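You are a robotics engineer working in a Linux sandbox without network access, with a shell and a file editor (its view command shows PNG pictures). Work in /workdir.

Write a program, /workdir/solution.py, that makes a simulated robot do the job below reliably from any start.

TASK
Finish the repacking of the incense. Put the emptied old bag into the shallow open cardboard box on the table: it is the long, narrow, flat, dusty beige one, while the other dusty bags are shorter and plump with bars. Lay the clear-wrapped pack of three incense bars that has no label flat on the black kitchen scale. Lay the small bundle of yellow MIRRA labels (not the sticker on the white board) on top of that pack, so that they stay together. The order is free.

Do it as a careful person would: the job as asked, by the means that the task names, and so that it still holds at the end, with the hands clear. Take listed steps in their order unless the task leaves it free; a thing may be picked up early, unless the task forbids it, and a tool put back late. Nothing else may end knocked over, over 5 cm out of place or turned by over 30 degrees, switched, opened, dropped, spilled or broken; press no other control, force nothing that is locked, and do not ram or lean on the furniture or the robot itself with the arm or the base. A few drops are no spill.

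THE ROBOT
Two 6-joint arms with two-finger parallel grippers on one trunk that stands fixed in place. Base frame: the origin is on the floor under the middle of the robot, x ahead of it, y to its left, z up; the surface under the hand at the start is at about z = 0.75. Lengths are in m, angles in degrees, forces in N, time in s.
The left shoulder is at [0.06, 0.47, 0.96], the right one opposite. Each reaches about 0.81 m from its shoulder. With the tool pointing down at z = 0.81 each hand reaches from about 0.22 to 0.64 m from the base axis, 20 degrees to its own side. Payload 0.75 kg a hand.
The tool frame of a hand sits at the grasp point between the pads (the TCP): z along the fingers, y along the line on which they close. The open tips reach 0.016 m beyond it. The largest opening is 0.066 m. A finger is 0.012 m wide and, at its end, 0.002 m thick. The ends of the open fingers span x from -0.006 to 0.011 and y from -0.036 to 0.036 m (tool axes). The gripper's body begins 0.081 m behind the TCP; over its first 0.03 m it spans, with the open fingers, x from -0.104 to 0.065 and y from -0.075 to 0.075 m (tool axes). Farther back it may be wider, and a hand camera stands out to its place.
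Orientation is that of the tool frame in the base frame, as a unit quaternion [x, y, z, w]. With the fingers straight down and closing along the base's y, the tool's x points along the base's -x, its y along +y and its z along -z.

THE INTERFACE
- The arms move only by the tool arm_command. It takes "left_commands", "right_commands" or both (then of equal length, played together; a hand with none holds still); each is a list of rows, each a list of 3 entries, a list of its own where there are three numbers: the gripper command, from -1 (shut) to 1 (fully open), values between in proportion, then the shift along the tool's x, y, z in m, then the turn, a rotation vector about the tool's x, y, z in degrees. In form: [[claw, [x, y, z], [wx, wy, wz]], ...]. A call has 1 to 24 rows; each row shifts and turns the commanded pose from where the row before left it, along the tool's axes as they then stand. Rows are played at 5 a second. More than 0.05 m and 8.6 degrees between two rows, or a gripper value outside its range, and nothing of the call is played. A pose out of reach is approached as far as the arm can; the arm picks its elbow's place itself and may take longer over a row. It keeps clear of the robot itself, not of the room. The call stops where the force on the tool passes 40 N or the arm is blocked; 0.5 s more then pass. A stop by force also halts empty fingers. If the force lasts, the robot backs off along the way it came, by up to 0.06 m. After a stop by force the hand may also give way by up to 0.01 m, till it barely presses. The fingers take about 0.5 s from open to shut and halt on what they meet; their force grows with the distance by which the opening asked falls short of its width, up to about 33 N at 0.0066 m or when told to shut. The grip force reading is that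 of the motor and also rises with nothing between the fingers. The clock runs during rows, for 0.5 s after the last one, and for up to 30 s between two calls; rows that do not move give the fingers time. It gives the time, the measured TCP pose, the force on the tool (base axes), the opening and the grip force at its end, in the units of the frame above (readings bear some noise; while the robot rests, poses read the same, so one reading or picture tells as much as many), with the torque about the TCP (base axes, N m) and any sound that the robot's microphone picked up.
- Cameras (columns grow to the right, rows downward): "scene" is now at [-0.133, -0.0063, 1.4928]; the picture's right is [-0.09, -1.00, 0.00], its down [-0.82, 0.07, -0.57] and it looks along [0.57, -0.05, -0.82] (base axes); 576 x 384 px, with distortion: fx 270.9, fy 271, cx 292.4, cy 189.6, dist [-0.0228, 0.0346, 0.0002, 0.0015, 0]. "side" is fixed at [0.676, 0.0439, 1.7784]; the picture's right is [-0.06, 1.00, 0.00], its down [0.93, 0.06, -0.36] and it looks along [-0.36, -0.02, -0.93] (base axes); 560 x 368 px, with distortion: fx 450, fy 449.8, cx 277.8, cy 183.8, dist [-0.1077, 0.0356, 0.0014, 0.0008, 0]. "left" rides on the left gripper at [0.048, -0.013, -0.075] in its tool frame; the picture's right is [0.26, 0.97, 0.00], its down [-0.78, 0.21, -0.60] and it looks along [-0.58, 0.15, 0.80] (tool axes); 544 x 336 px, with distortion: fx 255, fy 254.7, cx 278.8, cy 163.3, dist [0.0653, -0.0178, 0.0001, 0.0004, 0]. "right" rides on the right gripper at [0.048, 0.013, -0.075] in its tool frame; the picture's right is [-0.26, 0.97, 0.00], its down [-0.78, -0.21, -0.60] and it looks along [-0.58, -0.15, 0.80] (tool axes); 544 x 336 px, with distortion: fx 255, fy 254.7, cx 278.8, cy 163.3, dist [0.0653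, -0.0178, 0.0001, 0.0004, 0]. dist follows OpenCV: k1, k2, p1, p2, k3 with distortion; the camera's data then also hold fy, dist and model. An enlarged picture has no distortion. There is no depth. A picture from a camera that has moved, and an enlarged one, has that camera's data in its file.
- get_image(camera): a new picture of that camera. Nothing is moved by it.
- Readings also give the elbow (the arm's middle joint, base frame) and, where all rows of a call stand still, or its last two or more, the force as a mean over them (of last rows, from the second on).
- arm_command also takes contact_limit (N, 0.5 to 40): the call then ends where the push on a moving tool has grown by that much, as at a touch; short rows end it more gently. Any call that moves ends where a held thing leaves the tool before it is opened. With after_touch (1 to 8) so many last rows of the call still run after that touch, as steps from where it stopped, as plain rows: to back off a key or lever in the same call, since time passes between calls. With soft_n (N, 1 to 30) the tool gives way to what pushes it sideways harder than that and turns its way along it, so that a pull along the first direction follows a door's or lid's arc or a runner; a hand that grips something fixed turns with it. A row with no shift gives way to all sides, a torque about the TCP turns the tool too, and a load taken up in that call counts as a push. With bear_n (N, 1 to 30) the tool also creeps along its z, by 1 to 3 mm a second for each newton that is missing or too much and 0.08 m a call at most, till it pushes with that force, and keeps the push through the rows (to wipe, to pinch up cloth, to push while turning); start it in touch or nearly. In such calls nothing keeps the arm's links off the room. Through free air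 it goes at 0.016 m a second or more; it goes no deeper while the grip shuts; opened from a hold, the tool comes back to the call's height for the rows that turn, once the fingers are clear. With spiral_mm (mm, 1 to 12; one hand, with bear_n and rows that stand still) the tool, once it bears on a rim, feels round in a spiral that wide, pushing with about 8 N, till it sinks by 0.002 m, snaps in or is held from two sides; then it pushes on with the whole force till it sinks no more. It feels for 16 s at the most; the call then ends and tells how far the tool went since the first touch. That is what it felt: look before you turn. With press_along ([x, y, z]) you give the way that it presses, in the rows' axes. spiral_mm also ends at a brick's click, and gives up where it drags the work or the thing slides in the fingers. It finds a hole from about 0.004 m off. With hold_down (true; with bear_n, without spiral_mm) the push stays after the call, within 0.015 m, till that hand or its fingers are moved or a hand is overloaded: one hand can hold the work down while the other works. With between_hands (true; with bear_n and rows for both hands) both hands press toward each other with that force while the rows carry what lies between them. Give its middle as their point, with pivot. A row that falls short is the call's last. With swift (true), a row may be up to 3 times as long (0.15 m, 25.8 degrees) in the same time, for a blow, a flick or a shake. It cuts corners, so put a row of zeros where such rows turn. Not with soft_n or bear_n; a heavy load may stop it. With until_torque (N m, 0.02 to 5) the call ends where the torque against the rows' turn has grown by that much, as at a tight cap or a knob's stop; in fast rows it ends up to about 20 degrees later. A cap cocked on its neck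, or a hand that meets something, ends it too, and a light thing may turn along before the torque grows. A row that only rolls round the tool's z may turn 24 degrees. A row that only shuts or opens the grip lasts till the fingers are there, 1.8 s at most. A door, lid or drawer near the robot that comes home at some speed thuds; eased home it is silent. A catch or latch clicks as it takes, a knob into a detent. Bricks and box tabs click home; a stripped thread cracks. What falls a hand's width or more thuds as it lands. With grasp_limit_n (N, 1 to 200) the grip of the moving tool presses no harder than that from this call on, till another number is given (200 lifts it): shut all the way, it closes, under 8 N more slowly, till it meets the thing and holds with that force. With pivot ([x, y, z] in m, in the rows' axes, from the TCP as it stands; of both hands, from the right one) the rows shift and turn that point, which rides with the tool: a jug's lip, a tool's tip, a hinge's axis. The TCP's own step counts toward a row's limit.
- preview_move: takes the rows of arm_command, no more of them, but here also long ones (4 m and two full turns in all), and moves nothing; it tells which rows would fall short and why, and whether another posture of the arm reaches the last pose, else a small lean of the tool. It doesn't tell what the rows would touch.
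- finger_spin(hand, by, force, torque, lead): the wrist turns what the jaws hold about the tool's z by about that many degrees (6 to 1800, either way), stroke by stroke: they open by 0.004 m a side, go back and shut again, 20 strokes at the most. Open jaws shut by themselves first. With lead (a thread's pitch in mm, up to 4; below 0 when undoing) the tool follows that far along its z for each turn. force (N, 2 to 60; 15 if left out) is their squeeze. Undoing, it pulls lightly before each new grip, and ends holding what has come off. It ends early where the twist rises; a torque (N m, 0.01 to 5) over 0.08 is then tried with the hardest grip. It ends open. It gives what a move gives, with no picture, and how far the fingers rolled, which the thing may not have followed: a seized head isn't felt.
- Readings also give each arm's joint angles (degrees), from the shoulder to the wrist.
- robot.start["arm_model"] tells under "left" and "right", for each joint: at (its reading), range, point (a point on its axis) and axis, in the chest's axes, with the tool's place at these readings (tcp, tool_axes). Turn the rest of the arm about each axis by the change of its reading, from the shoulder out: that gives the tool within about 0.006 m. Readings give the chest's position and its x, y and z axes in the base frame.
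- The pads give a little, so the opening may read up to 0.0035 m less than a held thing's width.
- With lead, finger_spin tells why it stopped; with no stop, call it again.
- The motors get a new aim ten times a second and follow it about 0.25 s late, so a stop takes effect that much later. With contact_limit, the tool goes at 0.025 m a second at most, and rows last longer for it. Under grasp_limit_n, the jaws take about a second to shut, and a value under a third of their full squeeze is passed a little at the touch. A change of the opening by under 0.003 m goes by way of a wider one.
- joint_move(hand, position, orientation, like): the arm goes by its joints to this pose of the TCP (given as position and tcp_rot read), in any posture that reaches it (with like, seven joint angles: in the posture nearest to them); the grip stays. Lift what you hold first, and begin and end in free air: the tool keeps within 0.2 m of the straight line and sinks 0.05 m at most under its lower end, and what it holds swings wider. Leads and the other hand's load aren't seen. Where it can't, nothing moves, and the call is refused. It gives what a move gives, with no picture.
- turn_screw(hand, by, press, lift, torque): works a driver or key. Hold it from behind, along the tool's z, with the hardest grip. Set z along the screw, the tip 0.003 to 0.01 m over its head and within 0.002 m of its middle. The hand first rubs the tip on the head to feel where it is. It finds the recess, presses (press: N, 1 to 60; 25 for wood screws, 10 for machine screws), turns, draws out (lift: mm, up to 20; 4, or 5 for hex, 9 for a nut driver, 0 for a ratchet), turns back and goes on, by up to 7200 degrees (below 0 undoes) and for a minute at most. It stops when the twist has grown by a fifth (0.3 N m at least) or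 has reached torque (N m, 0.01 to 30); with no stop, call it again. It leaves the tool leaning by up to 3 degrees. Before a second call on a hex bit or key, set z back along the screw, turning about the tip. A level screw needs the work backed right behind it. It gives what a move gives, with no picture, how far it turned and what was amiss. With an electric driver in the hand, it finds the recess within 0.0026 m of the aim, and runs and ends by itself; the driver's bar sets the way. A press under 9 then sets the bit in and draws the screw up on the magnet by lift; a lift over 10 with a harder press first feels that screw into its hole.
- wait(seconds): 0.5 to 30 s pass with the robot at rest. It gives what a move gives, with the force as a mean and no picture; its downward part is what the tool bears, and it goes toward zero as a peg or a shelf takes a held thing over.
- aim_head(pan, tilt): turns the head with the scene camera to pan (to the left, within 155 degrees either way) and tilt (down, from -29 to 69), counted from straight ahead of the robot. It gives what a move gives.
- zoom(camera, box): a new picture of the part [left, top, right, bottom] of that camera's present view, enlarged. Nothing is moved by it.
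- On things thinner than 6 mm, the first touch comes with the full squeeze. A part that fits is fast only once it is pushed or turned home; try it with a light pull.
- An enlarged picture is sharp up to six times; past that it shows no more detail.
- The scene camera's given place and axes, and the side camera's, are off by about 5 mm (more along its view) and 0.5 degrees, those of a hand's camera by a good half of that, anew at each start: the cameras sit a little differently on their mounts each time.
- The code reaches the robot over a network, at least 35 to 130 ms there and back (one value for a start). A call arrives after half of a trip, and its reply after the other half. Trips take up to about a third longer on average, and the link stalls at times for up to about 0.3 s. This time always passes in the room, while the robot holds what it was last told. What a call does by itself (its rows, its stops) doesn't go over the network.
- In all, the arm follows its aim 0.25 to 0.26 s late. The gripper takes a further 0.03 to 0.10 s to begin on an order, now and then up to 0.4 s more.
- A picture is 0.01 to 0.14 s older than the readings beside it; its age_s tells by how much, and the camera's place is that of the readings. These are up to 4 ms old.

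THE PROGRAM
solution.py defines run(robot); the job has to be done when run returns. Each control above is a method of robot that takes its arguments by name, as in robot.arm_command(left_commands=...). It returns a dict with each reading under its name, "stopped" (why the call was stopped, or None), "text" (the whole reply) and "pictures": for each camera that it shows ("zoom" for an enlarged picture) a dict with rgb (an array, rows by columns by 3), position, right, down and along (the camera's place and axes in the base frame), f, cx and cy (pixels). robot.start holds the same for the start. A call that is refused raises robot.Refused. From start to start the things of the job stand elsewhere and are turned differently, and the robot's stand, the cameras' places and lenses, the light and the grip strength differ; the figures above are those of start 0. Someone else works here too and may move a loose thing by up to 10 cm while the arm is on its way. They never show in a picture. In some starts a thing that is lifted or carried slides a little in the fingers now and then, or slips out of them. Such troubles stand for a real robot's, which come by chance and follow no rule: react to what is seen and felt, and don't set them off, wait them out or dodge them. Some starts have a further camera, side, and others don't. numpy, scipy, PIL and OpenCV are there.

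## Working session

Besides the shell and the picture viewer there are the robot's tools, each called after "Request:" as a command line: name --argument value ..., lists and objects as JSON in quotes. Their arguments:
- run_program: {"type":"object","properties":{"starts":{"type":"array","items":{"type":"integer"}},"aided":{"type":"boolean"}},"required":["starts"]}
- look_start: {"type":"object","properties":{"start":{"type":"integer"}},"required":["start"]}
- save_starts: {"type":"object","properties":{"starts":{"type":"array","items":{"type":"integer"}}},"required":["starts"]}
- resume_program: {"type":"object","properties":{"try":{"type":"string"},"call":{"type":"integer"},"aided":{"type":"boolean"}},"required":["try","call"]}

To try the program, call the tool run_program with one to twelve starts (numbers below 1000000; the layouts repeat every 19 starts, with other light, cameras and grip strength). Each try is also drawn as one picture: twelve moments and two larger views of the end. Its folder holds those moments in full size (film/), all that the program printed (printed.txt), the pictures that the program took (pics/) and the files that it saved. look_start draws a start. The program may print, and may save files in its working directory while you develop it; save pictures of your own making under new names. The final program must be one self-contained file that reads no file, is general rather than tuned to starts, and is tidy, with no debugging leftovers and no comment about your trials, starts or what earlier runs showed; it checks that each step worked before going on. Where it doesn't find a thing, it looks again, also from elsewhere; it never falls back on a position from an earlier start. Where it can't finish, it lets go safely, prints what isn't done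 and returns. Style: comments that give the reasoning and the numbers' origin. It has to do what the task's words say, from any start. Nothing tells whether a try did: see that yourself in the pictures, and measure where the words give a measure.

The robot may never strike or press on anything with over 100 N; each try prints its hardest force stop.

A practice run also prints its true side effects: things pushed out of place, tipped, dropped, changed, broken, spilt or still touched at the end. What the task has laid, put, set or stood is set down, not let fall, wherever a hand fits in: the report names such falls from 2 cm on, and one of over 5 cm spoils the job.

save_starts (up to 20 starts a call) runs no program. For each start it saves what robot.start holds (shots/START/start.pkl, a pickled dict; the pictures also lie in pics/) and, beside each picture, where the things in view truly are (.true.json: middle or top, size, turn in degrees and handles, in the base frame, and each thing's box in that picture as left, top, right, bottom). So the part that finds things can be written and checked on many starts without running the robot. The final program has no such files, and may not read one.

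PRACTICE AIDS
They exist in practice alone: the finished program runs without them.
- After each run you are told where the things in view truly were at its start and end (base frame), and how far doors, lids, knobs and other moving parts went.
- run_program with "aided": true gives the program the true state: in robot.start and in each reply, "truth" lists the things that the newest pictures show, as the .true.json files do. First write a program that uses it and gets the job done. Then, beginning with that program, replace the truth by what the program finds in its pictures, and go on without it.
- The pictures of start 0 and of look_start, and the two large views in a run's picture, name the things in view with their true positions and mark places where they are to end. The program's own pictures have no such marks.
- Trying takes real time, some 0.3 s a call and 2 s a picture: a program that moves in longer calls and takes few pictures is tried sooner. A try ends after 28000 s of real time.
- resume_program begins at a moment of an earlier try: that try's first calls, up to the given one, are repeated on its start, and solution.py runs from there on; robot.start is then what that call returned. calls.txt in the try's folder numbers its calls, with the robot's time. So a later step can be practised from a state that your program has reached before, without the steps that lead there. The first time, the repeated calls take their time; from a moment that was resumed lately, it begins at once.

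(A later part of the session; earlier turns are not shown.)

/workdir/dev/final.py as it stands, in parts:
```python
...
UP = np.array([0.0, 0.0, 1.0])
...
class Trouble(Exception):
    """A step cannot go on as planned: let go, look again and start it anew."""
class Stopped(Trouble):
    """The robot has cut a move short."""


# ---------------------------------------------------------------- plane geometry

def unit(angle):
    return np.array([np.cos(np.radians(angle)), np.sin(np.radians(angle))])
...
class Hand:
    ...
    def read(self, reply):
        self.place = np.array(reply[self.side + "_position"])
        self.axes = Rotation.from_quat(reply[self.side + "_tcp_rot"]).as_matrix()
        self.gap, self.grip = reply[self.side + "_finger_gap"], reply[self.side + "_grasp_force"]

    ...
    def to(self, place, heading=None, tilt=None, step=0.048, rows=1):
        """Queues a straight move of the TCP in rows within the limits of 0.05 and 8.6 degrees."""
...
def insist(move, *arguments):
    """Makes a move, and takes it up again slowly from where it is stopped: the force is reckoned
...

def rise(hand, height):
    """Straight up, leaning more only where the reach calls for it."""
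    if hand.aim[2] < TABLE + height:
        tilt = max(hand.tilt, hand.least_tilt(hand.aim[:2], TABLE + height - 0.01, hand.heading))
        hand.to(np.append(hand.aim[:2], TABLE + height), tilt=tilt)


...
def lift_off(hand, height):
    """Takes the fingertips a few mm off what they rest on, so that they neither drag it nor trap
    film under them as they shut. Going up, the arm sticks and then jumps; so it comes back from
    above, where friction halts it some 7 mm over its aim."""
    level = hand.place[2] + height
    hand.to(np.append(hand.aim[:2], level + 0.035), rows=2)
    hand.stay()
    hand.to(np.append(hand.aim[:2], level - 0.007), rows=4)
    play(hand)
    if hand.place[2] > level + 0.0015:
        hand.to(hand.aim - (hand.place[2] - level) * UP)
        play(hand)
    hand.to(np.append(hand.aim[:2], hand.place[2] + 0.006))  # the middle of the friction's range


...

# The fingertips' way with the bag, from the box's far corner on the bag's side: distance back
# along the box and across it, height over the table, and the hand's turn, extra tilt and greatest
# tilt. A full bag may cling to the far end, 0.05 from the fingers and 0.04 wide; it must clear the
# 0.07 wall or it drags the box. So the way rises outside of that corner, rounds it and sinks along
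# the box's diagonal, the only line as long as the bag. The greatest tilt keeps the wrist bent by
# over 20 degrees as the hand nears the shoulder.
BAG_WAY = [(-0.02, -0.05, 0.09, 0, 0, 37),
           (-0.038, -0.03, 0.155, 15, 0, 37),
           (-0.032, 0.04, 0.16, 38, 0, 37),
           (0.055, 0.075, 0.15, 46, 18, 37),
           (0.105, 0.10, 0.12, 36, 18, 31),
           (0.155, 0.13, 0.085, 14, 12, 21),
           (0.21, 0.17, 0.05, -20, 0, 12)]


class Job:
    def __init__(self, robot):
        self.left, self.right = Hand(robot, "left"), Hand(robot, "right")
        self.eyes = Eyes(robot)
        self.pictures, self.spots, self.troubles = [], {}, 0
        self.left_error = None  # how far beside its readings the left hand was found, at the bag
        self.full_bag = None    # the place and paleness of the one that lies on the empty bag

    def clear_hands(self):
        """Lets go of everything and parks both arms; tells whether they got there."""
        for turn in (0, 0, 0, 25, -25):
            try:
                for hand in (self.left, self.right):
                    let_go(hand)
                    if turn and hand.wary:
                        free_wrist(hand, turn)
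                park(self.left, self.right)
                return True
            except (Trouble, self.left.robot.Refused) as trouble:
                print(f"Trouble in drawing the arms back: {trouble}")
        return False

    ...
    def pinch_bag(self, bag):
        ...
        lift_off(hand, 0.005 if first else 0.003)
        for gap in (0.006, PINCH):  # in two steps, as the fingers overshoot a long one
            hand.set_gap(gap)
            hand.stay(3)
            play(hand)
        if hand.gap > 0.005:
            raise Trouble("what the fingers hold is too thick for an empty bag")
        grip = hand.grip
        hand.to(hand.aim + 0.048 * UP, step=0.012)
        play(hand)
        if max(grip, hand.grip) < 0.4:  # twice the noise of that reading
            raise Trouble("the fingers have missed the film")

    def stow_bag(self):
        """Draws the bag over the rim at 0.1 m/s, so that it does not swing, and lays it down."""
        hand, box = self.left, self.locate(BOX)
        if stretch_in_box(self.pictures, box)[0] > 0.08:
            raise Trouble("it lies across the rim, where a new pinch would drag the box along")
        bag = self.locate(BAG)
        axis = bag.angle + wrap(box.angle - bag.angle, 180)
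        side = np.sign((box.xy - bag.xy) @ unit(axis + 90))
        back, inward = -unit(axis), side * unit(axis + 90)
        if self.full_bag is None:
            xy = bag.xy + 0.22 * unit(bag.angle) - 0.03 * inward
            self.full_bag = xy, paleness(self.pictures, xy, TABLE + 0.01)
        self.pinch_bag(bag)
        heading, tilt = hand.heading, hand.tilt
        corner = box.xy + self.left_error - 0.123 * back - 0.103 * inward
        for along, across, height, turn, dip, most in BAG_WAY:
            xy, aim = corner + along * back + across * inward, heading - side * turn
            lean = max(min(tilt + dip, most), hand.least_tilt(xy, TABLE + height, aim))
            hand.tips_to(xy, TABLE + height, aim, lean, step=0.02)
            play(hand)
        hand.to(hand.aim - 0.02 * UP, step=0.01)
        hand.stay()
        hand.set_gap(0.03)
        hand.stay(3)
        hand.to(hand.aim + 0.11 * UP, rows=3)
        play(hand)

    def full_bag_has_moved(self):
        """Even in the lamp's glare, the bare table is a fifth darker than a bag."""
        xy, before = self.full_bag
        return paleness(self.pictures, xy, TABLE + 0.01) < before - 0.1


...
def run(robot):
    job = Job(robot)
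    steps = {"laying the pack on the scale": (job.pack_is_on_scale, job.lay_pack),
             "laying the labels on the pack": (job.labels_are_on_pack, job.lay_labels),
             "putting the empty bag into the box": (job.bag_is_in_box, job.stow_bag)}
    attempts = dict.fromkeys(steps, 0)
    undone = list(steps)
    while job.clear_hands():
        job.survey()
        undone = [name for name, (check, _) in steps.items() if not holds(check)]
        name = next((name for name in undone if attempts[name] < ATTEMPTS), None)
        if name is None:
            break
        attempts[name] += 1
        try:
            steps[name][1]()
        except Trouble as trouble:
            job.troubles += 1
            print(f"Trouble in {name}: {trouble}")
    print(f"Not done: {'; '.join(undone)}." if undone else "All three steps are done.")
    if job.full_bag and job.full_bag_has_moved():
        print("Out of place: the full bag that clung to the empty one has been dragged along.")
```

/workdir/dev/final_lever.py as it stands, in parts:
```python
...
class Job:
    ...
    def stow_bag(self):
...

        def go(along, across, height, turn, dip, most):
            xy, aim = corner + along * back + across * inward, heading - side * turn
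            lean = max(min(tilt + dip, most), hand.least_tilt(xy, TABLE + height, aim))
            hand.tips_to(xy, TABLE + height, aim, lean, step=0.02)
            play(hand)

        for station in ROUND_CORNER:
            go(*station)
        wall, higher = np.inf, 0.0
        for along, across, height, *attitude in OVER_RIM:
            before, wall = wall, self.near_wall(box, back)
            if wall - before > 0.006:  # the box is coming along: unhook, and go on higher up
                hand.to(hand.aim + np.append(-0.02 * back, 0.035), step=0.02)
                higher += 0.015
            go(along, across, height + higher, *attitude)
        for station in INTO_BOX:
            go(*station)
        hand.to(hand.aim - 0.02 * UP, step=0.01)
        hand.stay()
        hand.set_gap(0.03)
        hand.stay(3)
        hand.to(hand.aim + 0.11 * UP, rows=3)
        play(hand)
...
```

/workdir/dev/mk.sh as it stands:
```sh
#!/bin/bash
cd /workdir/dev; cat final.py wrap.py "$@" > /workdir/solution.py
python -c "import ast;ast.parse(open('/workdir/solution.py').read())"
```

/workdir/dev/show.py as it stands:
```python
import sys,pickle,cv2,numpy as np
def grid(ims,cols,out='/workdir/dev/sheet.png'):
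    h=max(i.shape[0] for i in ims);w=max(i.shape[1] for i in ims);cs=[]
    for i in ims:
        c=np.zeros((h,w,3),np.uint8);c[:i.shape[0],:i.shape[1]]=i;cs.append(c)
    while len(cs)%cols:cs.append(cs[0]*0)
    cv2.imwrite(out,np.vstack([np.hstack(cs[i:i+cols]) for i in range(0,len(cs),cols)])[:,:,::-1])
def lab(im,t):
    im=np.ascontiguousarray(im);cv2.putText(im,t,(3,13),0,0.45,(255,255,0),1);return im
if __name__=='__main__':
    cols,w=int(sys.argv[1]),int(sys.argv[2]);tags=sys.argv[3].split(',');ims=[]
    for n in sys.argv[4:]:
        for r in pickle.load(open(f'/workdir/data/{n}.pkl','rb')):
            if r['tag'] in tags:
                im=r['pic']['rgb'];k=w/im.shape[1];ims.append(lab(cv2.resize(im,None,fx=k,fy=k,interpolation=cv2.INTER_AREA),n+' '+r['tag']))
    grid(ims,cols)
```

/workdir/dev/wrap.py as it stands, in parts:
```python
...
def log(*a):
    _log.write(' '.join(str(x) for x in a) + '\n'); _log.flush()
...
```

View /workdir/dev/sheet.png

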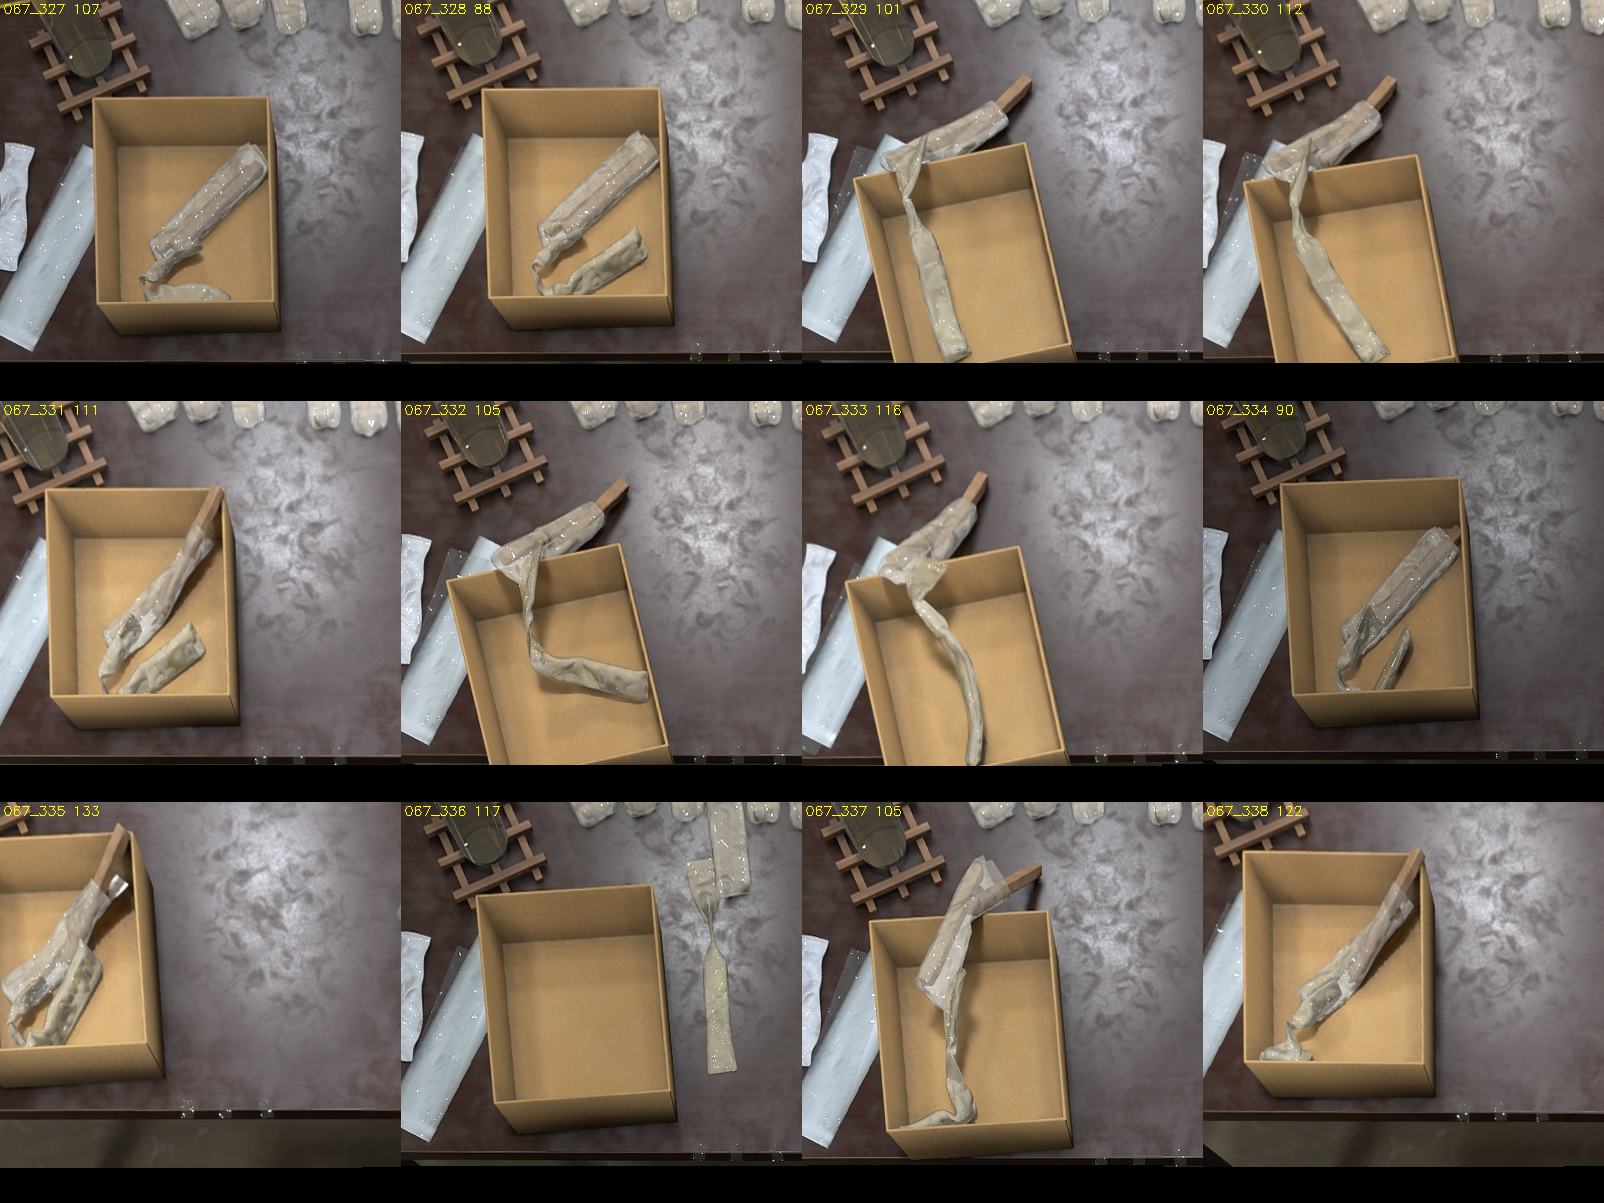

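```bash
cd /workdir/dev; cat > mid.py <<'EOF'
import sys,glob,os,cv2,numpy as np
from show import grid,lab
ims=[]
for s in sys.argv[2:]:
    d=f'/workdir/runs/{sys.argv[1]}_start{s}'
    fs=sorted(glob.glob(d+'/pics/*_scene.png'))[-3:]
    for f in fs:
        im=cv2.imread(f)[:,:,::-1]
        c=im[70:230,130:310]
        ims.append(lab(cv2.resize(c,None,fx=1.45,fy=1.45,interpolation=cv2.INTER_CUBIC),f'{s} {os.path.basename(f)[:3]}'))
grid(ims,6)
EOF
python mid.py 067 329 327 330 328 332 334 333 331 337 338; grep -c . ../runs/067_start3*/calls.txt; for s in 329 330 332 333 337 327 328 334; do echo $s; grep -A9 -m100 get_image ../runs/067_start$s/calls.txt | tail -14 | head -12| awk '{printf "%s:%s ", $2, substr($4,1,3)}'; echo; done
```

```text
../runs/067_start327/calls.txt:91
../runs/067_start328/calls.txt:76
../runs/067_start329/calls.txt:89
../runs/067_start330/calls.txt:97
../runs/067_start331/calls.txt:95
../runs/067_start332/calls.txt:92
../runs/067_start333/calls.txt:102
../runs/067_start334/calls.txt:76
../runs/067_start335/calls.txt:112
../runs/067_start336/calls.txt:119
../runs/067_start337/calls.txt:92
../runs/067_start338/calls.txt:105
329
65.7:get 67.3:arm 67.4:get 68.4:arm 68.4:get 69.4:arm 70.6:arm 71.7:arm 73.5:arm 76.1:arm 78.9:arm 80.6:arm 
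330
85.3:get 87.1:arm 87.2:get 88.2:arm 88.3:get 89.3:arm 90.5:arm 91.7:arm 93.5:arm 96.1:arm 98.9:arm 100.9:arm 
332
67.2:get 68.8:arm 68.9:get 69.8:arm 69.9:get 71.0:arm 72.1:arm 73.3:arm 75.0:arm 77.7:arm 80.5:arm 82.2:arm 
333
81.1:get 82.5:arm 82.6:get 83.6:arm 83.7:get 84.9:arm 86.2:arm 87.4:arm 89.2:arm 91.8:arm 94.8:arm 96.8:arm 
337
68.7:get 70.4:arm 70.5:get 71.5:arm 71.6:get 72.6:arm 73.9:arm 75.1:arm 76.9:arm 79.6:arm 82.5:arm 84.3:arm 
327
111.6:get 113.2:arm 113.3:get 114.4:arm 114.5:get 115.5:arm 116.7:arm 118.0:arm 119.8:arm 122.4:arm 125.2:arm 127.0:arm 
328
81.0:get 82.7:arm 82.7:get 83.7:arm 83.8:get 84.9:arm 86.1:arm 87.3:arm 89.0:arm 91.6:arm 94.4:arm 96.2:arm 
334
75.9:get 78.1:arm 78.2:get 79.4:arm 79.5:get 80.7:arm 82.4:arm 84.0:arm 86.6:arm 90.4:arm 94.6:arm 99.4:arm 
```

View /workdir/dev/sheet.png

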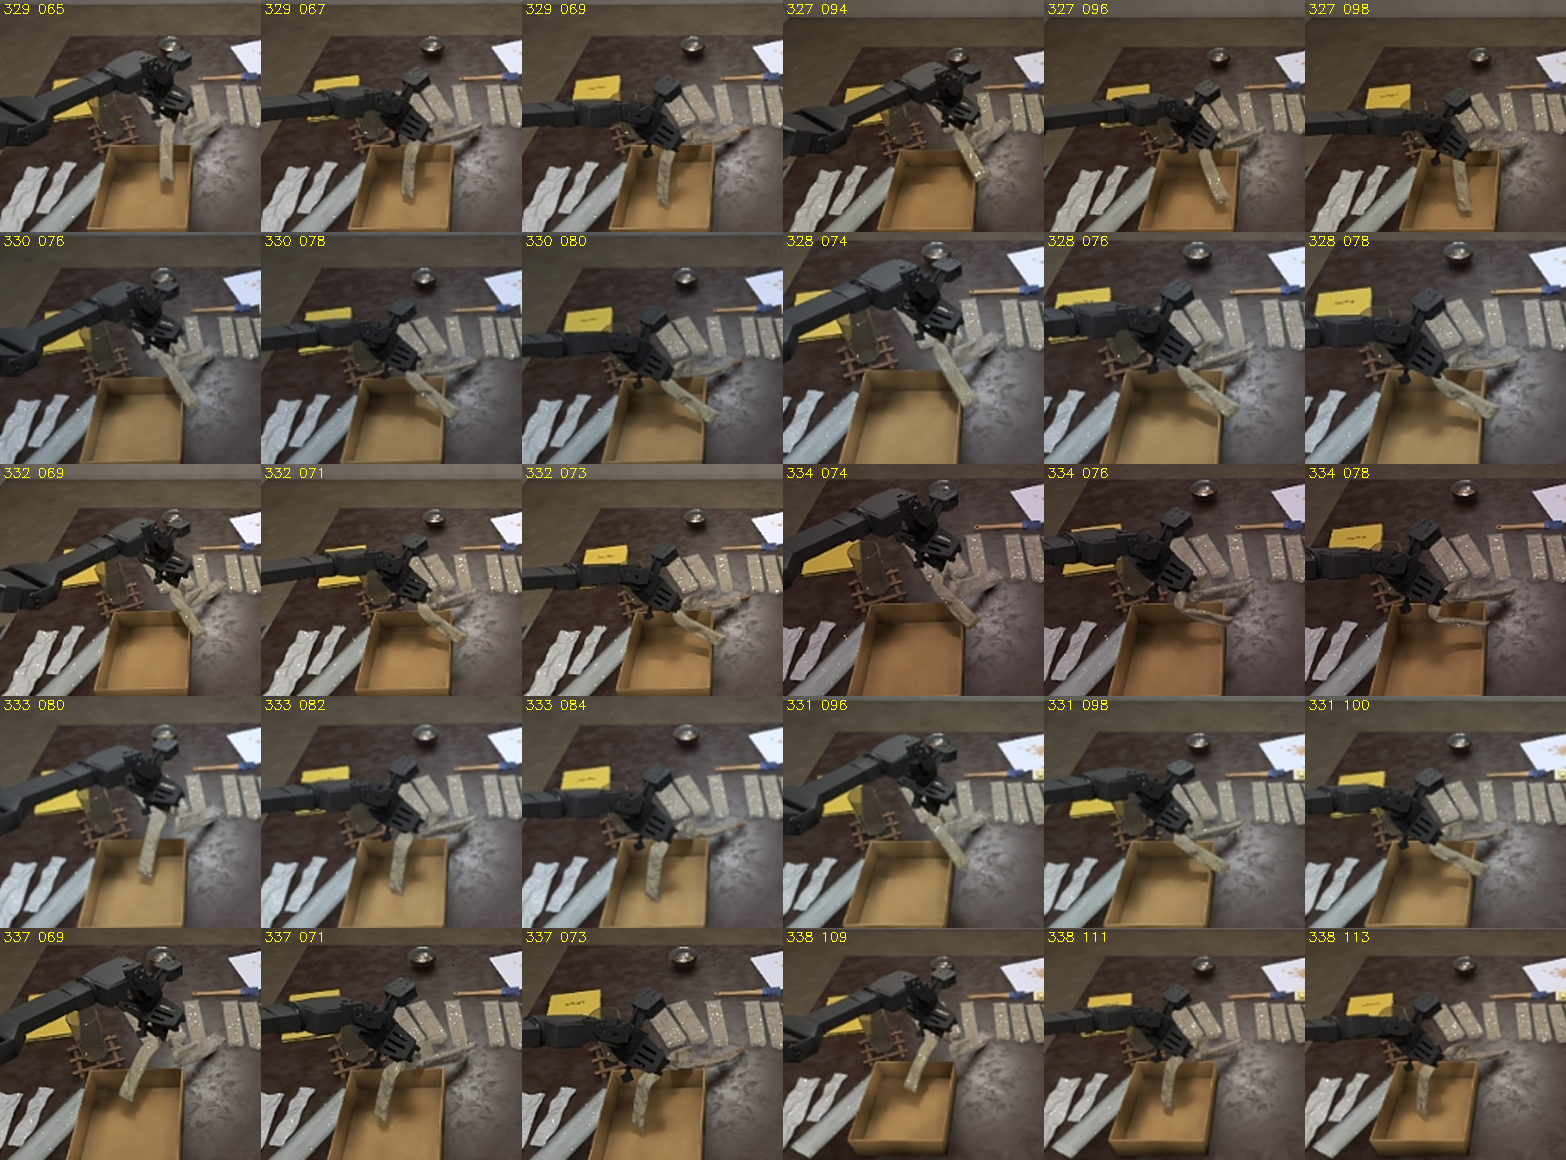

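```bash
cd /workdir/runs/067_start336; sed -n 62,119p calls.txt | awk '{printf "%s:%s:%s ", $1,$2, substr($4,1,4)}'; echo; ls film; ls pics | grep png | tail -22 | tr '\n' ' '
```

```text
62:70.6:arm_ 63:71.8:arm_ 64:73.6:arm_ 65:75.3:arm_ 66:79.1:arm_ 67:84.4:arm_ 68:89.8:arm_ 69:90.5:arm_ 70:91.3:join 71:91.4:zoom 72:91.4:zoom 73:91.5:zoom 74:95.8:arm_ 75:95.8:get_ 76:97.0:arm_ 77:97.0:get_ 78:98.6:arm_ 79:100.2:arm_ 80:100.9:arm_ 81:103.7:arm_ 82:104.5:arm_ 83:107.8:arm_ 84:109.5:arm_ 85:110.8:arm_ 86:111.5:arm_ 87:112.3:arm_ 88:113.0:arm_ 89:115.4:arm_ 90:116.6:arm_ 91:117.6:arm_ 92:123.0:arm_ 93:128.3:arm_ 94:129.7:arm_ 95:130.4:join 96:131.2:join 97:131.2:zoom 98:131.3:zoom 99:131.4:zoom 100:135.4:arm_ 101:135.4:get_ 102:136.4:arm_ 103:136.5:get_ 104:138.1:arm_ 105:139.7:arm_ 106:140.4:arm_ 107:143.2:arm_ 108:143.9:arm_ 109:146.4:arm_ 110:148.1:arm_ 111:149.2:arm_ 112:149.9:arm_ 113:150.9:arm_ 114:151.7:arm_ 115:152.7:arm_ 116:153.8:arm_ 117:154.9:arm_ 118:159.2:arm_ 119:160.5:arm_ 
00_0s.png
01_7s.png
02_26s.png
03_40s.png
04_51s.png
05_64s.png
06_84s.png
07_96s.png
08_108s.png
09_123s.png
10_146s.png
11_161s.png
025_right.png 038_zoom.png 039_zoom.png 040_zoom.png 043_right.png 045_right.png 047_right.png 061_zoom.png 062_zoom.png 063_zoom.png 065_left.png 068_left.png 085_zoom.png 086_zoom.png 087_zoom.png 090_left.png 092_left.png 117_zoom.png 118_zoom.png 119_zoom.png 121_left.png 123_left.png 
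```

View /workdir/runs/067_start336/film.png

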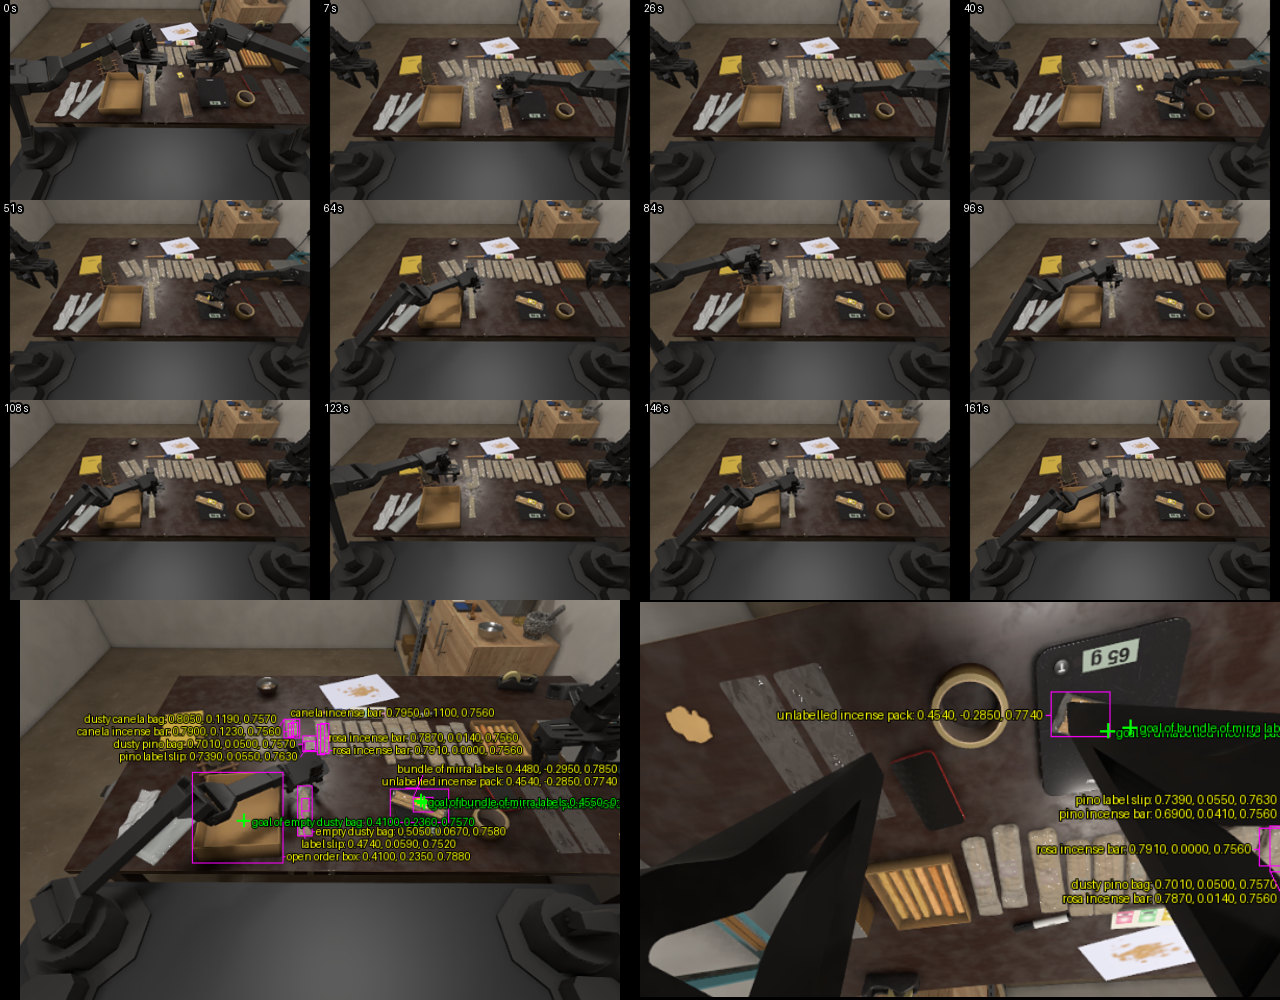

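```bash
cd /workdir/runs/067_start336; sed -n 44,70p calls.txt | awk '{printf "%s:%s:%s ", $1,$2, substr($4,1,4)}'; cd /workdir/dev; cat > one.py <<'EOF'
Job.pack_is_on_scale = Job.labels_are_on_pack = lambda self: True
ATTEMPTS = 1
_play = play
def play(*hands, **o):
    log('   rows', [len(h.rows) for h in hands], 'dz', round(1000*(hands[0].aim[2]-hands[0].place[2])))
    _play(*hands, **o)
EOF
./mk.sh one.py
```

```text
44:47.3:arm_ 45:48.2:arm_ 46:51.4:arm_ 47:52.3:arm_ 48:53.1:arm_ 49:53.8:arm_ 50:55.6:arm_ 51:58.1:arm_ 52:58.2:zoom 53:58.2:zoom 54:58.3:zoom 55:63.0:arm_ 56:63.1:get_ 57:64.1:arm_ 58:64.1:get_ 59:65.8:arm_ 60:66.5:arm_ 61:68.7:arm_ 62:70.6:arm_ 63:71.8:arm_ 64:73.6:arm_ 65:75.3:arm_ 66:79.1:arm_ 67:84.4:arm_ 68:89.8:arm_ 69:90.5:arm_ 70:91.3:join 
```

Request:
resume_program --try "067_start336" --call 51

```text
start 336: the program ran to its end; ended at 94 s after 32 calls; force stops 0; side effects: none; picture: runs/068_start336/film.png
truly, at the start (base frame, m): empty dusty bag middle [0.504, 0.067, 0.756]; order box top [0.418, 0.226, 0.756], turned -89.0 degrees; unlabelled incense pack middle [0.361, -0.134, 0.756], turned -84.0 degrees; kitchen scale pan top [0.468, -0.3, 0.768], turned -90.0 degrees; bundle of mirra labels middle [0.59, -0.117, 0.755], turned -73.0 degrees; kitchen scale tare button middle [0.364, -0.355, 0.769], slid to -0.0 (shut 0.0, open 0.002); kitchen scale middle [0.45, -0.3, 0.759], turned -90.0 degrees; open order box middle [0.418, 0.226, 0.787], turned -89.0 degrees; label slip middle [0.479, 0.065, 0.751], its own corners [[0.455, 0.074, 0.751], [0.456, 0.053, 0.751], [0.504, 0.057, 0.751], [0.502, 0.078, 0.751]], 100% lying open; packing tape roll middle [0.387, -0.471, 0.774], turned -90.0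 degrees
truly, at the end (base frame, m): empty dusty bag middle [0.371, 0.241, 0.791]; order box top [0.418, 0.227, 0.756], turned -89.0 degrees; unlabelled incense pack middle [0.454, -0.285, 0.774], turned -26.0 degrees; kitchen scale pan top [0.468, -0.3, 0.768], turned -90.0 degrees; bundle of mirra labels middle [0.448, -0.295, 0.785], turned -25.0 degrees; packing tape roll middle [0.387, -0.471, 0.774], turned -90.0 degrees; kitchen scale tare button middle [0.364, -0.355, 0.769], slid to -0.0 (shut 0.0, open 0.002); new cellophane bag middle [0.399, 0.427, 0.755]; sealed bundle of cellophane bags middle [0.404, 0.421, 0.752], its own corners [[0.294, 0.518, 0.753], [0.261, 0.456, 0.753], [0.514, 0.325, 0.752], [0.547, 0.387, 0.753]], 100% lying open; crumpled empty bag middle [0.398, 0.553, 0.762]; crumpled empty bag middle [0.459, 0.482, 0.757]; kitchen scale middle [0.45, -0.3, 0.759], turned -90.0 degrees; open order box middle [0.418, 0.226, 0.787], turned -89.0 degrees; mobile phone middle [0.525, -0.565, 0.754], turned -82.0 degrees; pino incense bar middle [0.451, 0.22, 0.779], turned 82.0 degrees; dusty pino bag middle [0.453, 0.219, 0.773]
truly, parts that move: kitchen scale tare button slides from 0 (shut) to 2 (open) mm: -0 at the start, -0 to -0 on the way, -0 at the end
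All three steps are done.
Out of place: the full bag that clung to the empty one has been dragged along.
```

```bash
cd /workdir; cp dev/final.py solution.py; cut -c1-175 runs/068_start336/log.txt | sed -n 2,60p
```

```text
   rows [1, 1] dz 2
   see box n=3 [0.422 0.228] 0 0.750 0.64
   stretch 0.004 True
   stretch 0.004 True
   see empty bag n=3 [0.5028 0.0687] 6 0.750 0.37
   rows [11] dz -209
l t=64.2 p=[0.5104 0.0737 0.8708] err=[-2.9  3.9  2.1] h=6 a=19 F=[-18.2, 18.1, 0.8] gap=0.0655 G=0.0 
   sight empty bag [0.5083 0.0593] 10 0.750 0.31 0.32 0.29
   rows [2] dz -72
l t=65.2 p=[0.5394 0.0715 0.7996] err=[-5.1  5.8  0.5] h=10 a=24 F=[-18.8, 18.3, 3.5] gap=0.0542 G=0.1 
   sight empty bag [0.5063 0.0591] 10 0.750 0.34 0.35 0.31
   rows [4] dz -40
l t=66.9 p=[0.549  0.0616 0.7704] err=[ 0.5  0.9 10.3] h=10 a=24 F=[-27.5, 24.9, 14.6] gap=0.0523 G=0.0 
   rows [1] dz -15
l t=68.7 p=[0.5509 0.059  0.774 ] err=[ 2.4 -1.7 18.9] h=10 a=24 F=[6.4, -6.2, 3.5] gap=0.0536 G=0.1 
   borne at 4.9
   rows [8] dz -2
l t=70.8 p=[0.5504 0.0589 0.7935] err=[ 1.9 -1.8 21.5] h=10 a=24 F=[-1.2, 0.6, 5.0] gap=0.0536 G=0.1 
   rows [1] dz -36
l t=71.5 p=[0.5508 0.0587 0.7801] err=[ 2.3 -2.  22.6] h=10 a=24 F=[4.3, -5.8, 5.0] gap=0.0536 G=0.0 
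   rows [4] dz 6
l t=73.3 p=[0.5458 0.0647 0.7781] err=[-2.7  4.  -8. ] h=10 a=24 F=[14.0, -12.6, -8.5] gap=0.0062 G=0.1 
   rows [3] dz 8
l t=74.7 p=[0.5462 0.0646 0.7825] err=[-2.3  3.9 -3.6] h=10 a=24 F=[-7.9, 9.1, -5.2] gap=0.0017 G=1.3 
   rows [5] dz 52
l t=76.2 p=[0.5448 0.0659 0.8223] err=[ -3.7   5.2 -11.8] h=10 a=24 F=[-0.4, 2.0, -8.8] gap=0.0017 G=1.4 
   rows [3] dz 37
l t=77.3 p=[0.5582 0.07   0.8524] err=[-2.6  2.8 -7. ] h=10 a=32 F=[23.7, -24.7, -4.6] gap=0.0017 G=1.3 
   rows [5] dz 72
l t=79.0 p=[0.5753 0.0891 0.9146] err=[-4.5  0.4 -9.7] h=-5 a=28 F=[-3.9, 1.3, -7.7] gap=0.0017 G=1.3 
   rows [8] dz 14
l t=81.2 p=[0.5737 0.1573 0.9262] err=[-1.6 -2.9 -2.9] h=-28 a=24 F=[23.0, -16.4, -0.6] gap=0.0017 G=0.9 
   rows [5] dz -7
l t=82.8 p=[0.4854 0.1962 0.9241] err=[-0.5 -1.5  4.7] h=-36 a=37 F=[14.0, -10.1, -2.4] gap=0.0017 G=1.5 
   rows [4] dz -35
l t=84.2 p=[0.439  0.2203 0.8966] err=[ 2.4 -0.6  7.2] h=-26 a=31 F=[13.1, -7.4, -5.7] gap=0.0017 G=1.3 
   rows [8] dz -43
l t=86.3 p=[0.3926 0.2495 0.8653] err=[ 3.9  1.  11.4] h=-4 a=21 F=[10.3, -6.6, -4.3] gap=0.0017 G=1.0 
   rows [11] dz -47
l t=89.0 p=[0.3406 0.2861 0.8329] err=[ 4.3 -1.7 15. ] h=30 a=12 F=[5.2, -6.3, -1.6] gap=0.0017 G=1.3 
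   rows [10] dz 75
l t=91.8 p=[0.3367 0.2901 0.9094] err=[0.4 2.3 1.5] h=30 a=12 F=[0.7, 0.9, -8.7] gap=0.03 G=0.1 
   rows [6, 1] dz 171
   see box n=3 [0.42  0.228] 0 0.750 0.56
   stretch 0.215 True
PRINT All three steps are done.
PRINT Out of place: the full bag that clung to the empty one has been dragged along.
```

```bash
cd /workdir/dev; python - <<'EOF'
s = open('final_v8.py').read()
lever = open('final_lever.py').read()
def swap(old, new):
    global s
    assert s.count(old) == 1, old
    s = s.replace(old, new)

swap(s[s.index("# The fingertips' way with the bag"):s.index("class Job:")],
'''# The fingertips' way with the bag, from the box's far corner on the bag's side: distance back
# along the box and across it, height over the table, and the hand's turn, extra tilt and greatest
# tilt. The greatest tilt keeps the wrist bent by over 20 degrees as the hand nears the shoulder.
# A full bag may cling to the far end, 0.05 from the fingers and 0.04 wide; it must clear the
# 0.07 wall or it drags the box. So the way rises outside of that corner and rounds it.
ROUND_CORNER = [(-0.02, -0.05, 0.09, 0, 0, 37),
                (-0.038, -0.03, 0.155, 15, 0, 37),
                (-0.032, 0.04, 0.16, 38, 0, 37)]
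# Here the full bag's end comes over the rim, and may catch on it.
OVER_RIM = [(0.03, 0.065, 0.153, 44, 13, 37),
            (0.055, 0.075, 0.15, 46, 18, 37),
            (0.105, 0.10, 0.12, 36, 18, 31)]
# The way sinks along the box's diagonal, the only line as long as the bag.
INTO_BOX = [(0.155, 0.13, 0.085, 14, 12, 21),
            (0.21, 0.17, 0.05, -20, 0, 12)]


''')
body = lever[lever.index("    def stow_bag(self):"):lever.index("    def full_bag_has_moved")]
body = body.replace("            go(*station)", "            insist(go, *station)")
body = body.replace("            go(along, across, height + higher, *attitude)", "            insist(go, along, across, height + higher, *attitude)")
body = body.replace('raise Trouble("it lies across', 'raise Hopeless("it lies across')
swap(s[s.index("    def stow_bag(self):"):s.index("    def full_bag_has_moved")], body)

swap('''    """The robot has cut a move short."""
''', '''    """The robot has cut a move short."""


class Hopeless(Trouble):
    """Another attempt at the step would only do harm."""
''')
swap('''            job.troubles += 1
''', '''            job.troubles += 1
            if isinstance(trouble, Hopeless):
                attempts[name] = ATTEMPTS
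''')
swap('''def rise(hand, height):''', '''def reach_height(hand, z, step):
    """Moves the TCP straight up or down to z."""
    hand.to(np.append(hand.aim[:2], z), step=step)
    play(hand)


def rise(hand, height):''')
swap('''    hand.to(np.append(hand.aim[:2], level - 0.007), rows=4)
    play(hand)
    if hand.place[2] > level + 0.0015:
        hand.to(hand.aim - (hand.place[2] - level) * UP)
        play(hand)
''', '''    insist(reach_height, hand, level - 0.007, 0.011)
    if hand.place[2] > level + 0.0015:
        insist(reach_height, hand, hand.aim[2] - (hand.place[2] - level), 0.048)
''')
swap('''        hand.to(hand.aim + 0.048 * UP, step=0.012)
        play(hand)
''', '''        insist(reach_height, hand, hand.aim[2] + 0.048, 0.0121)
''')
s = s.replace("0.048, 0.0121)", "0.048, 0.013)")
swap("        for turn in (0, 0, 0, 25, -25):", "        for turn in (0, 0, 0, 25, -25, 0, 0, 0):")
open('final.py', 'w').write(s)
EOF
diff final_v8.py final.py | grep '^[<>]' | cut -c1-130 | tail -85; awk 'length>100' final.py; python -c "import final" && cp final.py ../solution.py
```

```text
> class Hopeless(Trouble):
>     """Another attempt at the step would only do harm."""
> 
> 
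> def reach_height(hand, z, step):
>     """Moves the TCP straight up or down to z."""
>     hand.to(np.append(hand.aim[:2], z), step=step)
>     play(hand)
> 
> 
<     hand.to(np.append(hand.aim[:2], level - 0.007), rows=4)
<     play(hand)
>     insist(reach_height, hand, level - 0.007, 0.011)
<         hand.to(hand.aim - (hand.place[2] - level) * UP)
<         play(hand)
>         insist(reach_height, hand, hand.aim[2] - (hand.place[2] - level), 0.048)
< # tilt. A full bag may cling to the far end, 0.05 from the fingers and 0.04 wide; it must clear the
< # 0.07 wall or it drags the box. So the way rises outside of that corner, rounds it and sinks along
< # the box's diagonal, the only line as long as the bag. The greatest tilt keeps the wrist bent by
< # over 20 degrees as the hand nears the shoulder.
< BAG_WAY = [(-0.02, -0.05, 0.09, 0, 0, 37),
<            (-0.038, -0.03, 0.155, 15, 0, 37),
<            (-0.032, 0.04, 0.16, 38, 0, 37),
<            (0.055, 0.075, 0.15, 46, 18, 37),
<            (0.105, 0.10, 0.12, 36, 18, 31),
<            (0.155, 0.13, 0.085, 14, 12, 21),
<            (0.21, 0.17, 0.05, -20, 0, 12)]
> # tilt. The greatest tilt keeps the wrist bent by over 20 degrees as the hand nears the shoulder.
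> # A full bag may cling to the far end, 0.05 from the fingers and 0.04 wide; it must clear the
> # 0.07 wall or it drags the box. So the way rises outside of that corner and rounds it.
> ROUND_CORNER = [(-0.02, -0.05, 0.09, 0, 0, 37),
>                 (-0.038, -0.03, 0.155, 15, 0, 37),
>                 (-0.032, 0.04, 0.16, 38, 0, 37)]
> # Here the full bag's end comes over the rim, and may catch on it.
> OVER_RIM = [(0.03, 0.065, 0.153, 44, 13, 37),
>             (0.055, 0.075, 0.15, 46, 18, 37),
>             (0.105, 0.10, 0.12, 36, 18, 31)]
> # The way sinks along the box's diagonal, the only line as long as the bag.
> INTO_BOX = [(0.155, 0.13, 0.085, 14, 12, 21),
>             (0.21, 0.17, 0.05, -20, 0, 12)]
<         for turn in (0, 0, 0, 25, -25):
>         for turn in (0, 0, 0, 25, -25, 0, 0, 0):
<         hand.to(hand.aim + 0.048 * UP, step=0.012)
<         play(hand)
>         insist(reach_height, hand, hand.aim[2] + 0.048, 0.013)
<             raise Trouble("it lies across the rim, where a new pinch would drag the box along")
>             raise Hopeless("it lies across the rim, where a new pinch would drag the box along")
<         for along, across, height, turn, dip, most in BAG_WAY:
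> 
>         def go(along, across, height, turn, dip, most):
> 
>         for station in ROUND_CORNER:
>             insist(go, *station)
>         wall, higher = np.inf, 0.0
>         for along, across, height, *attitude in OVER_RIM:
>             before, wall = wall, self.near_wall(box, back)
>             if wall - before > 0.006:  # the box is coming along: unhook, and go on higher up
>                 hand.to(hand.aim + np.append(-0.02 * back, 0.035), step=0.02)
>                 higher += 0.015
>             insist(go, along, across, height + higher, *attitude)
>         for station in INTO_BOX:
>             insist(go, *station)
>     def near_wall(self, box, back):
>         """How far cardboard reaches into a square of 0.1 round where the box's near wall stood:
>         this grows by as much as the box is dragged toward the robot, to about 0.002."""
>         foot = box.xy + BOX.length / 2 * back
>         colours, _ = overhead([self.eyes.snapshot("scene")], foot, 0.05, box.base, 0.002)
>         return 0.1 * np.mean(cardboard(*colours) > 0.5)
> 
>             if isinstance(trouble, Hopeless):
>                 attempts[name] = ATTEMPTS
```

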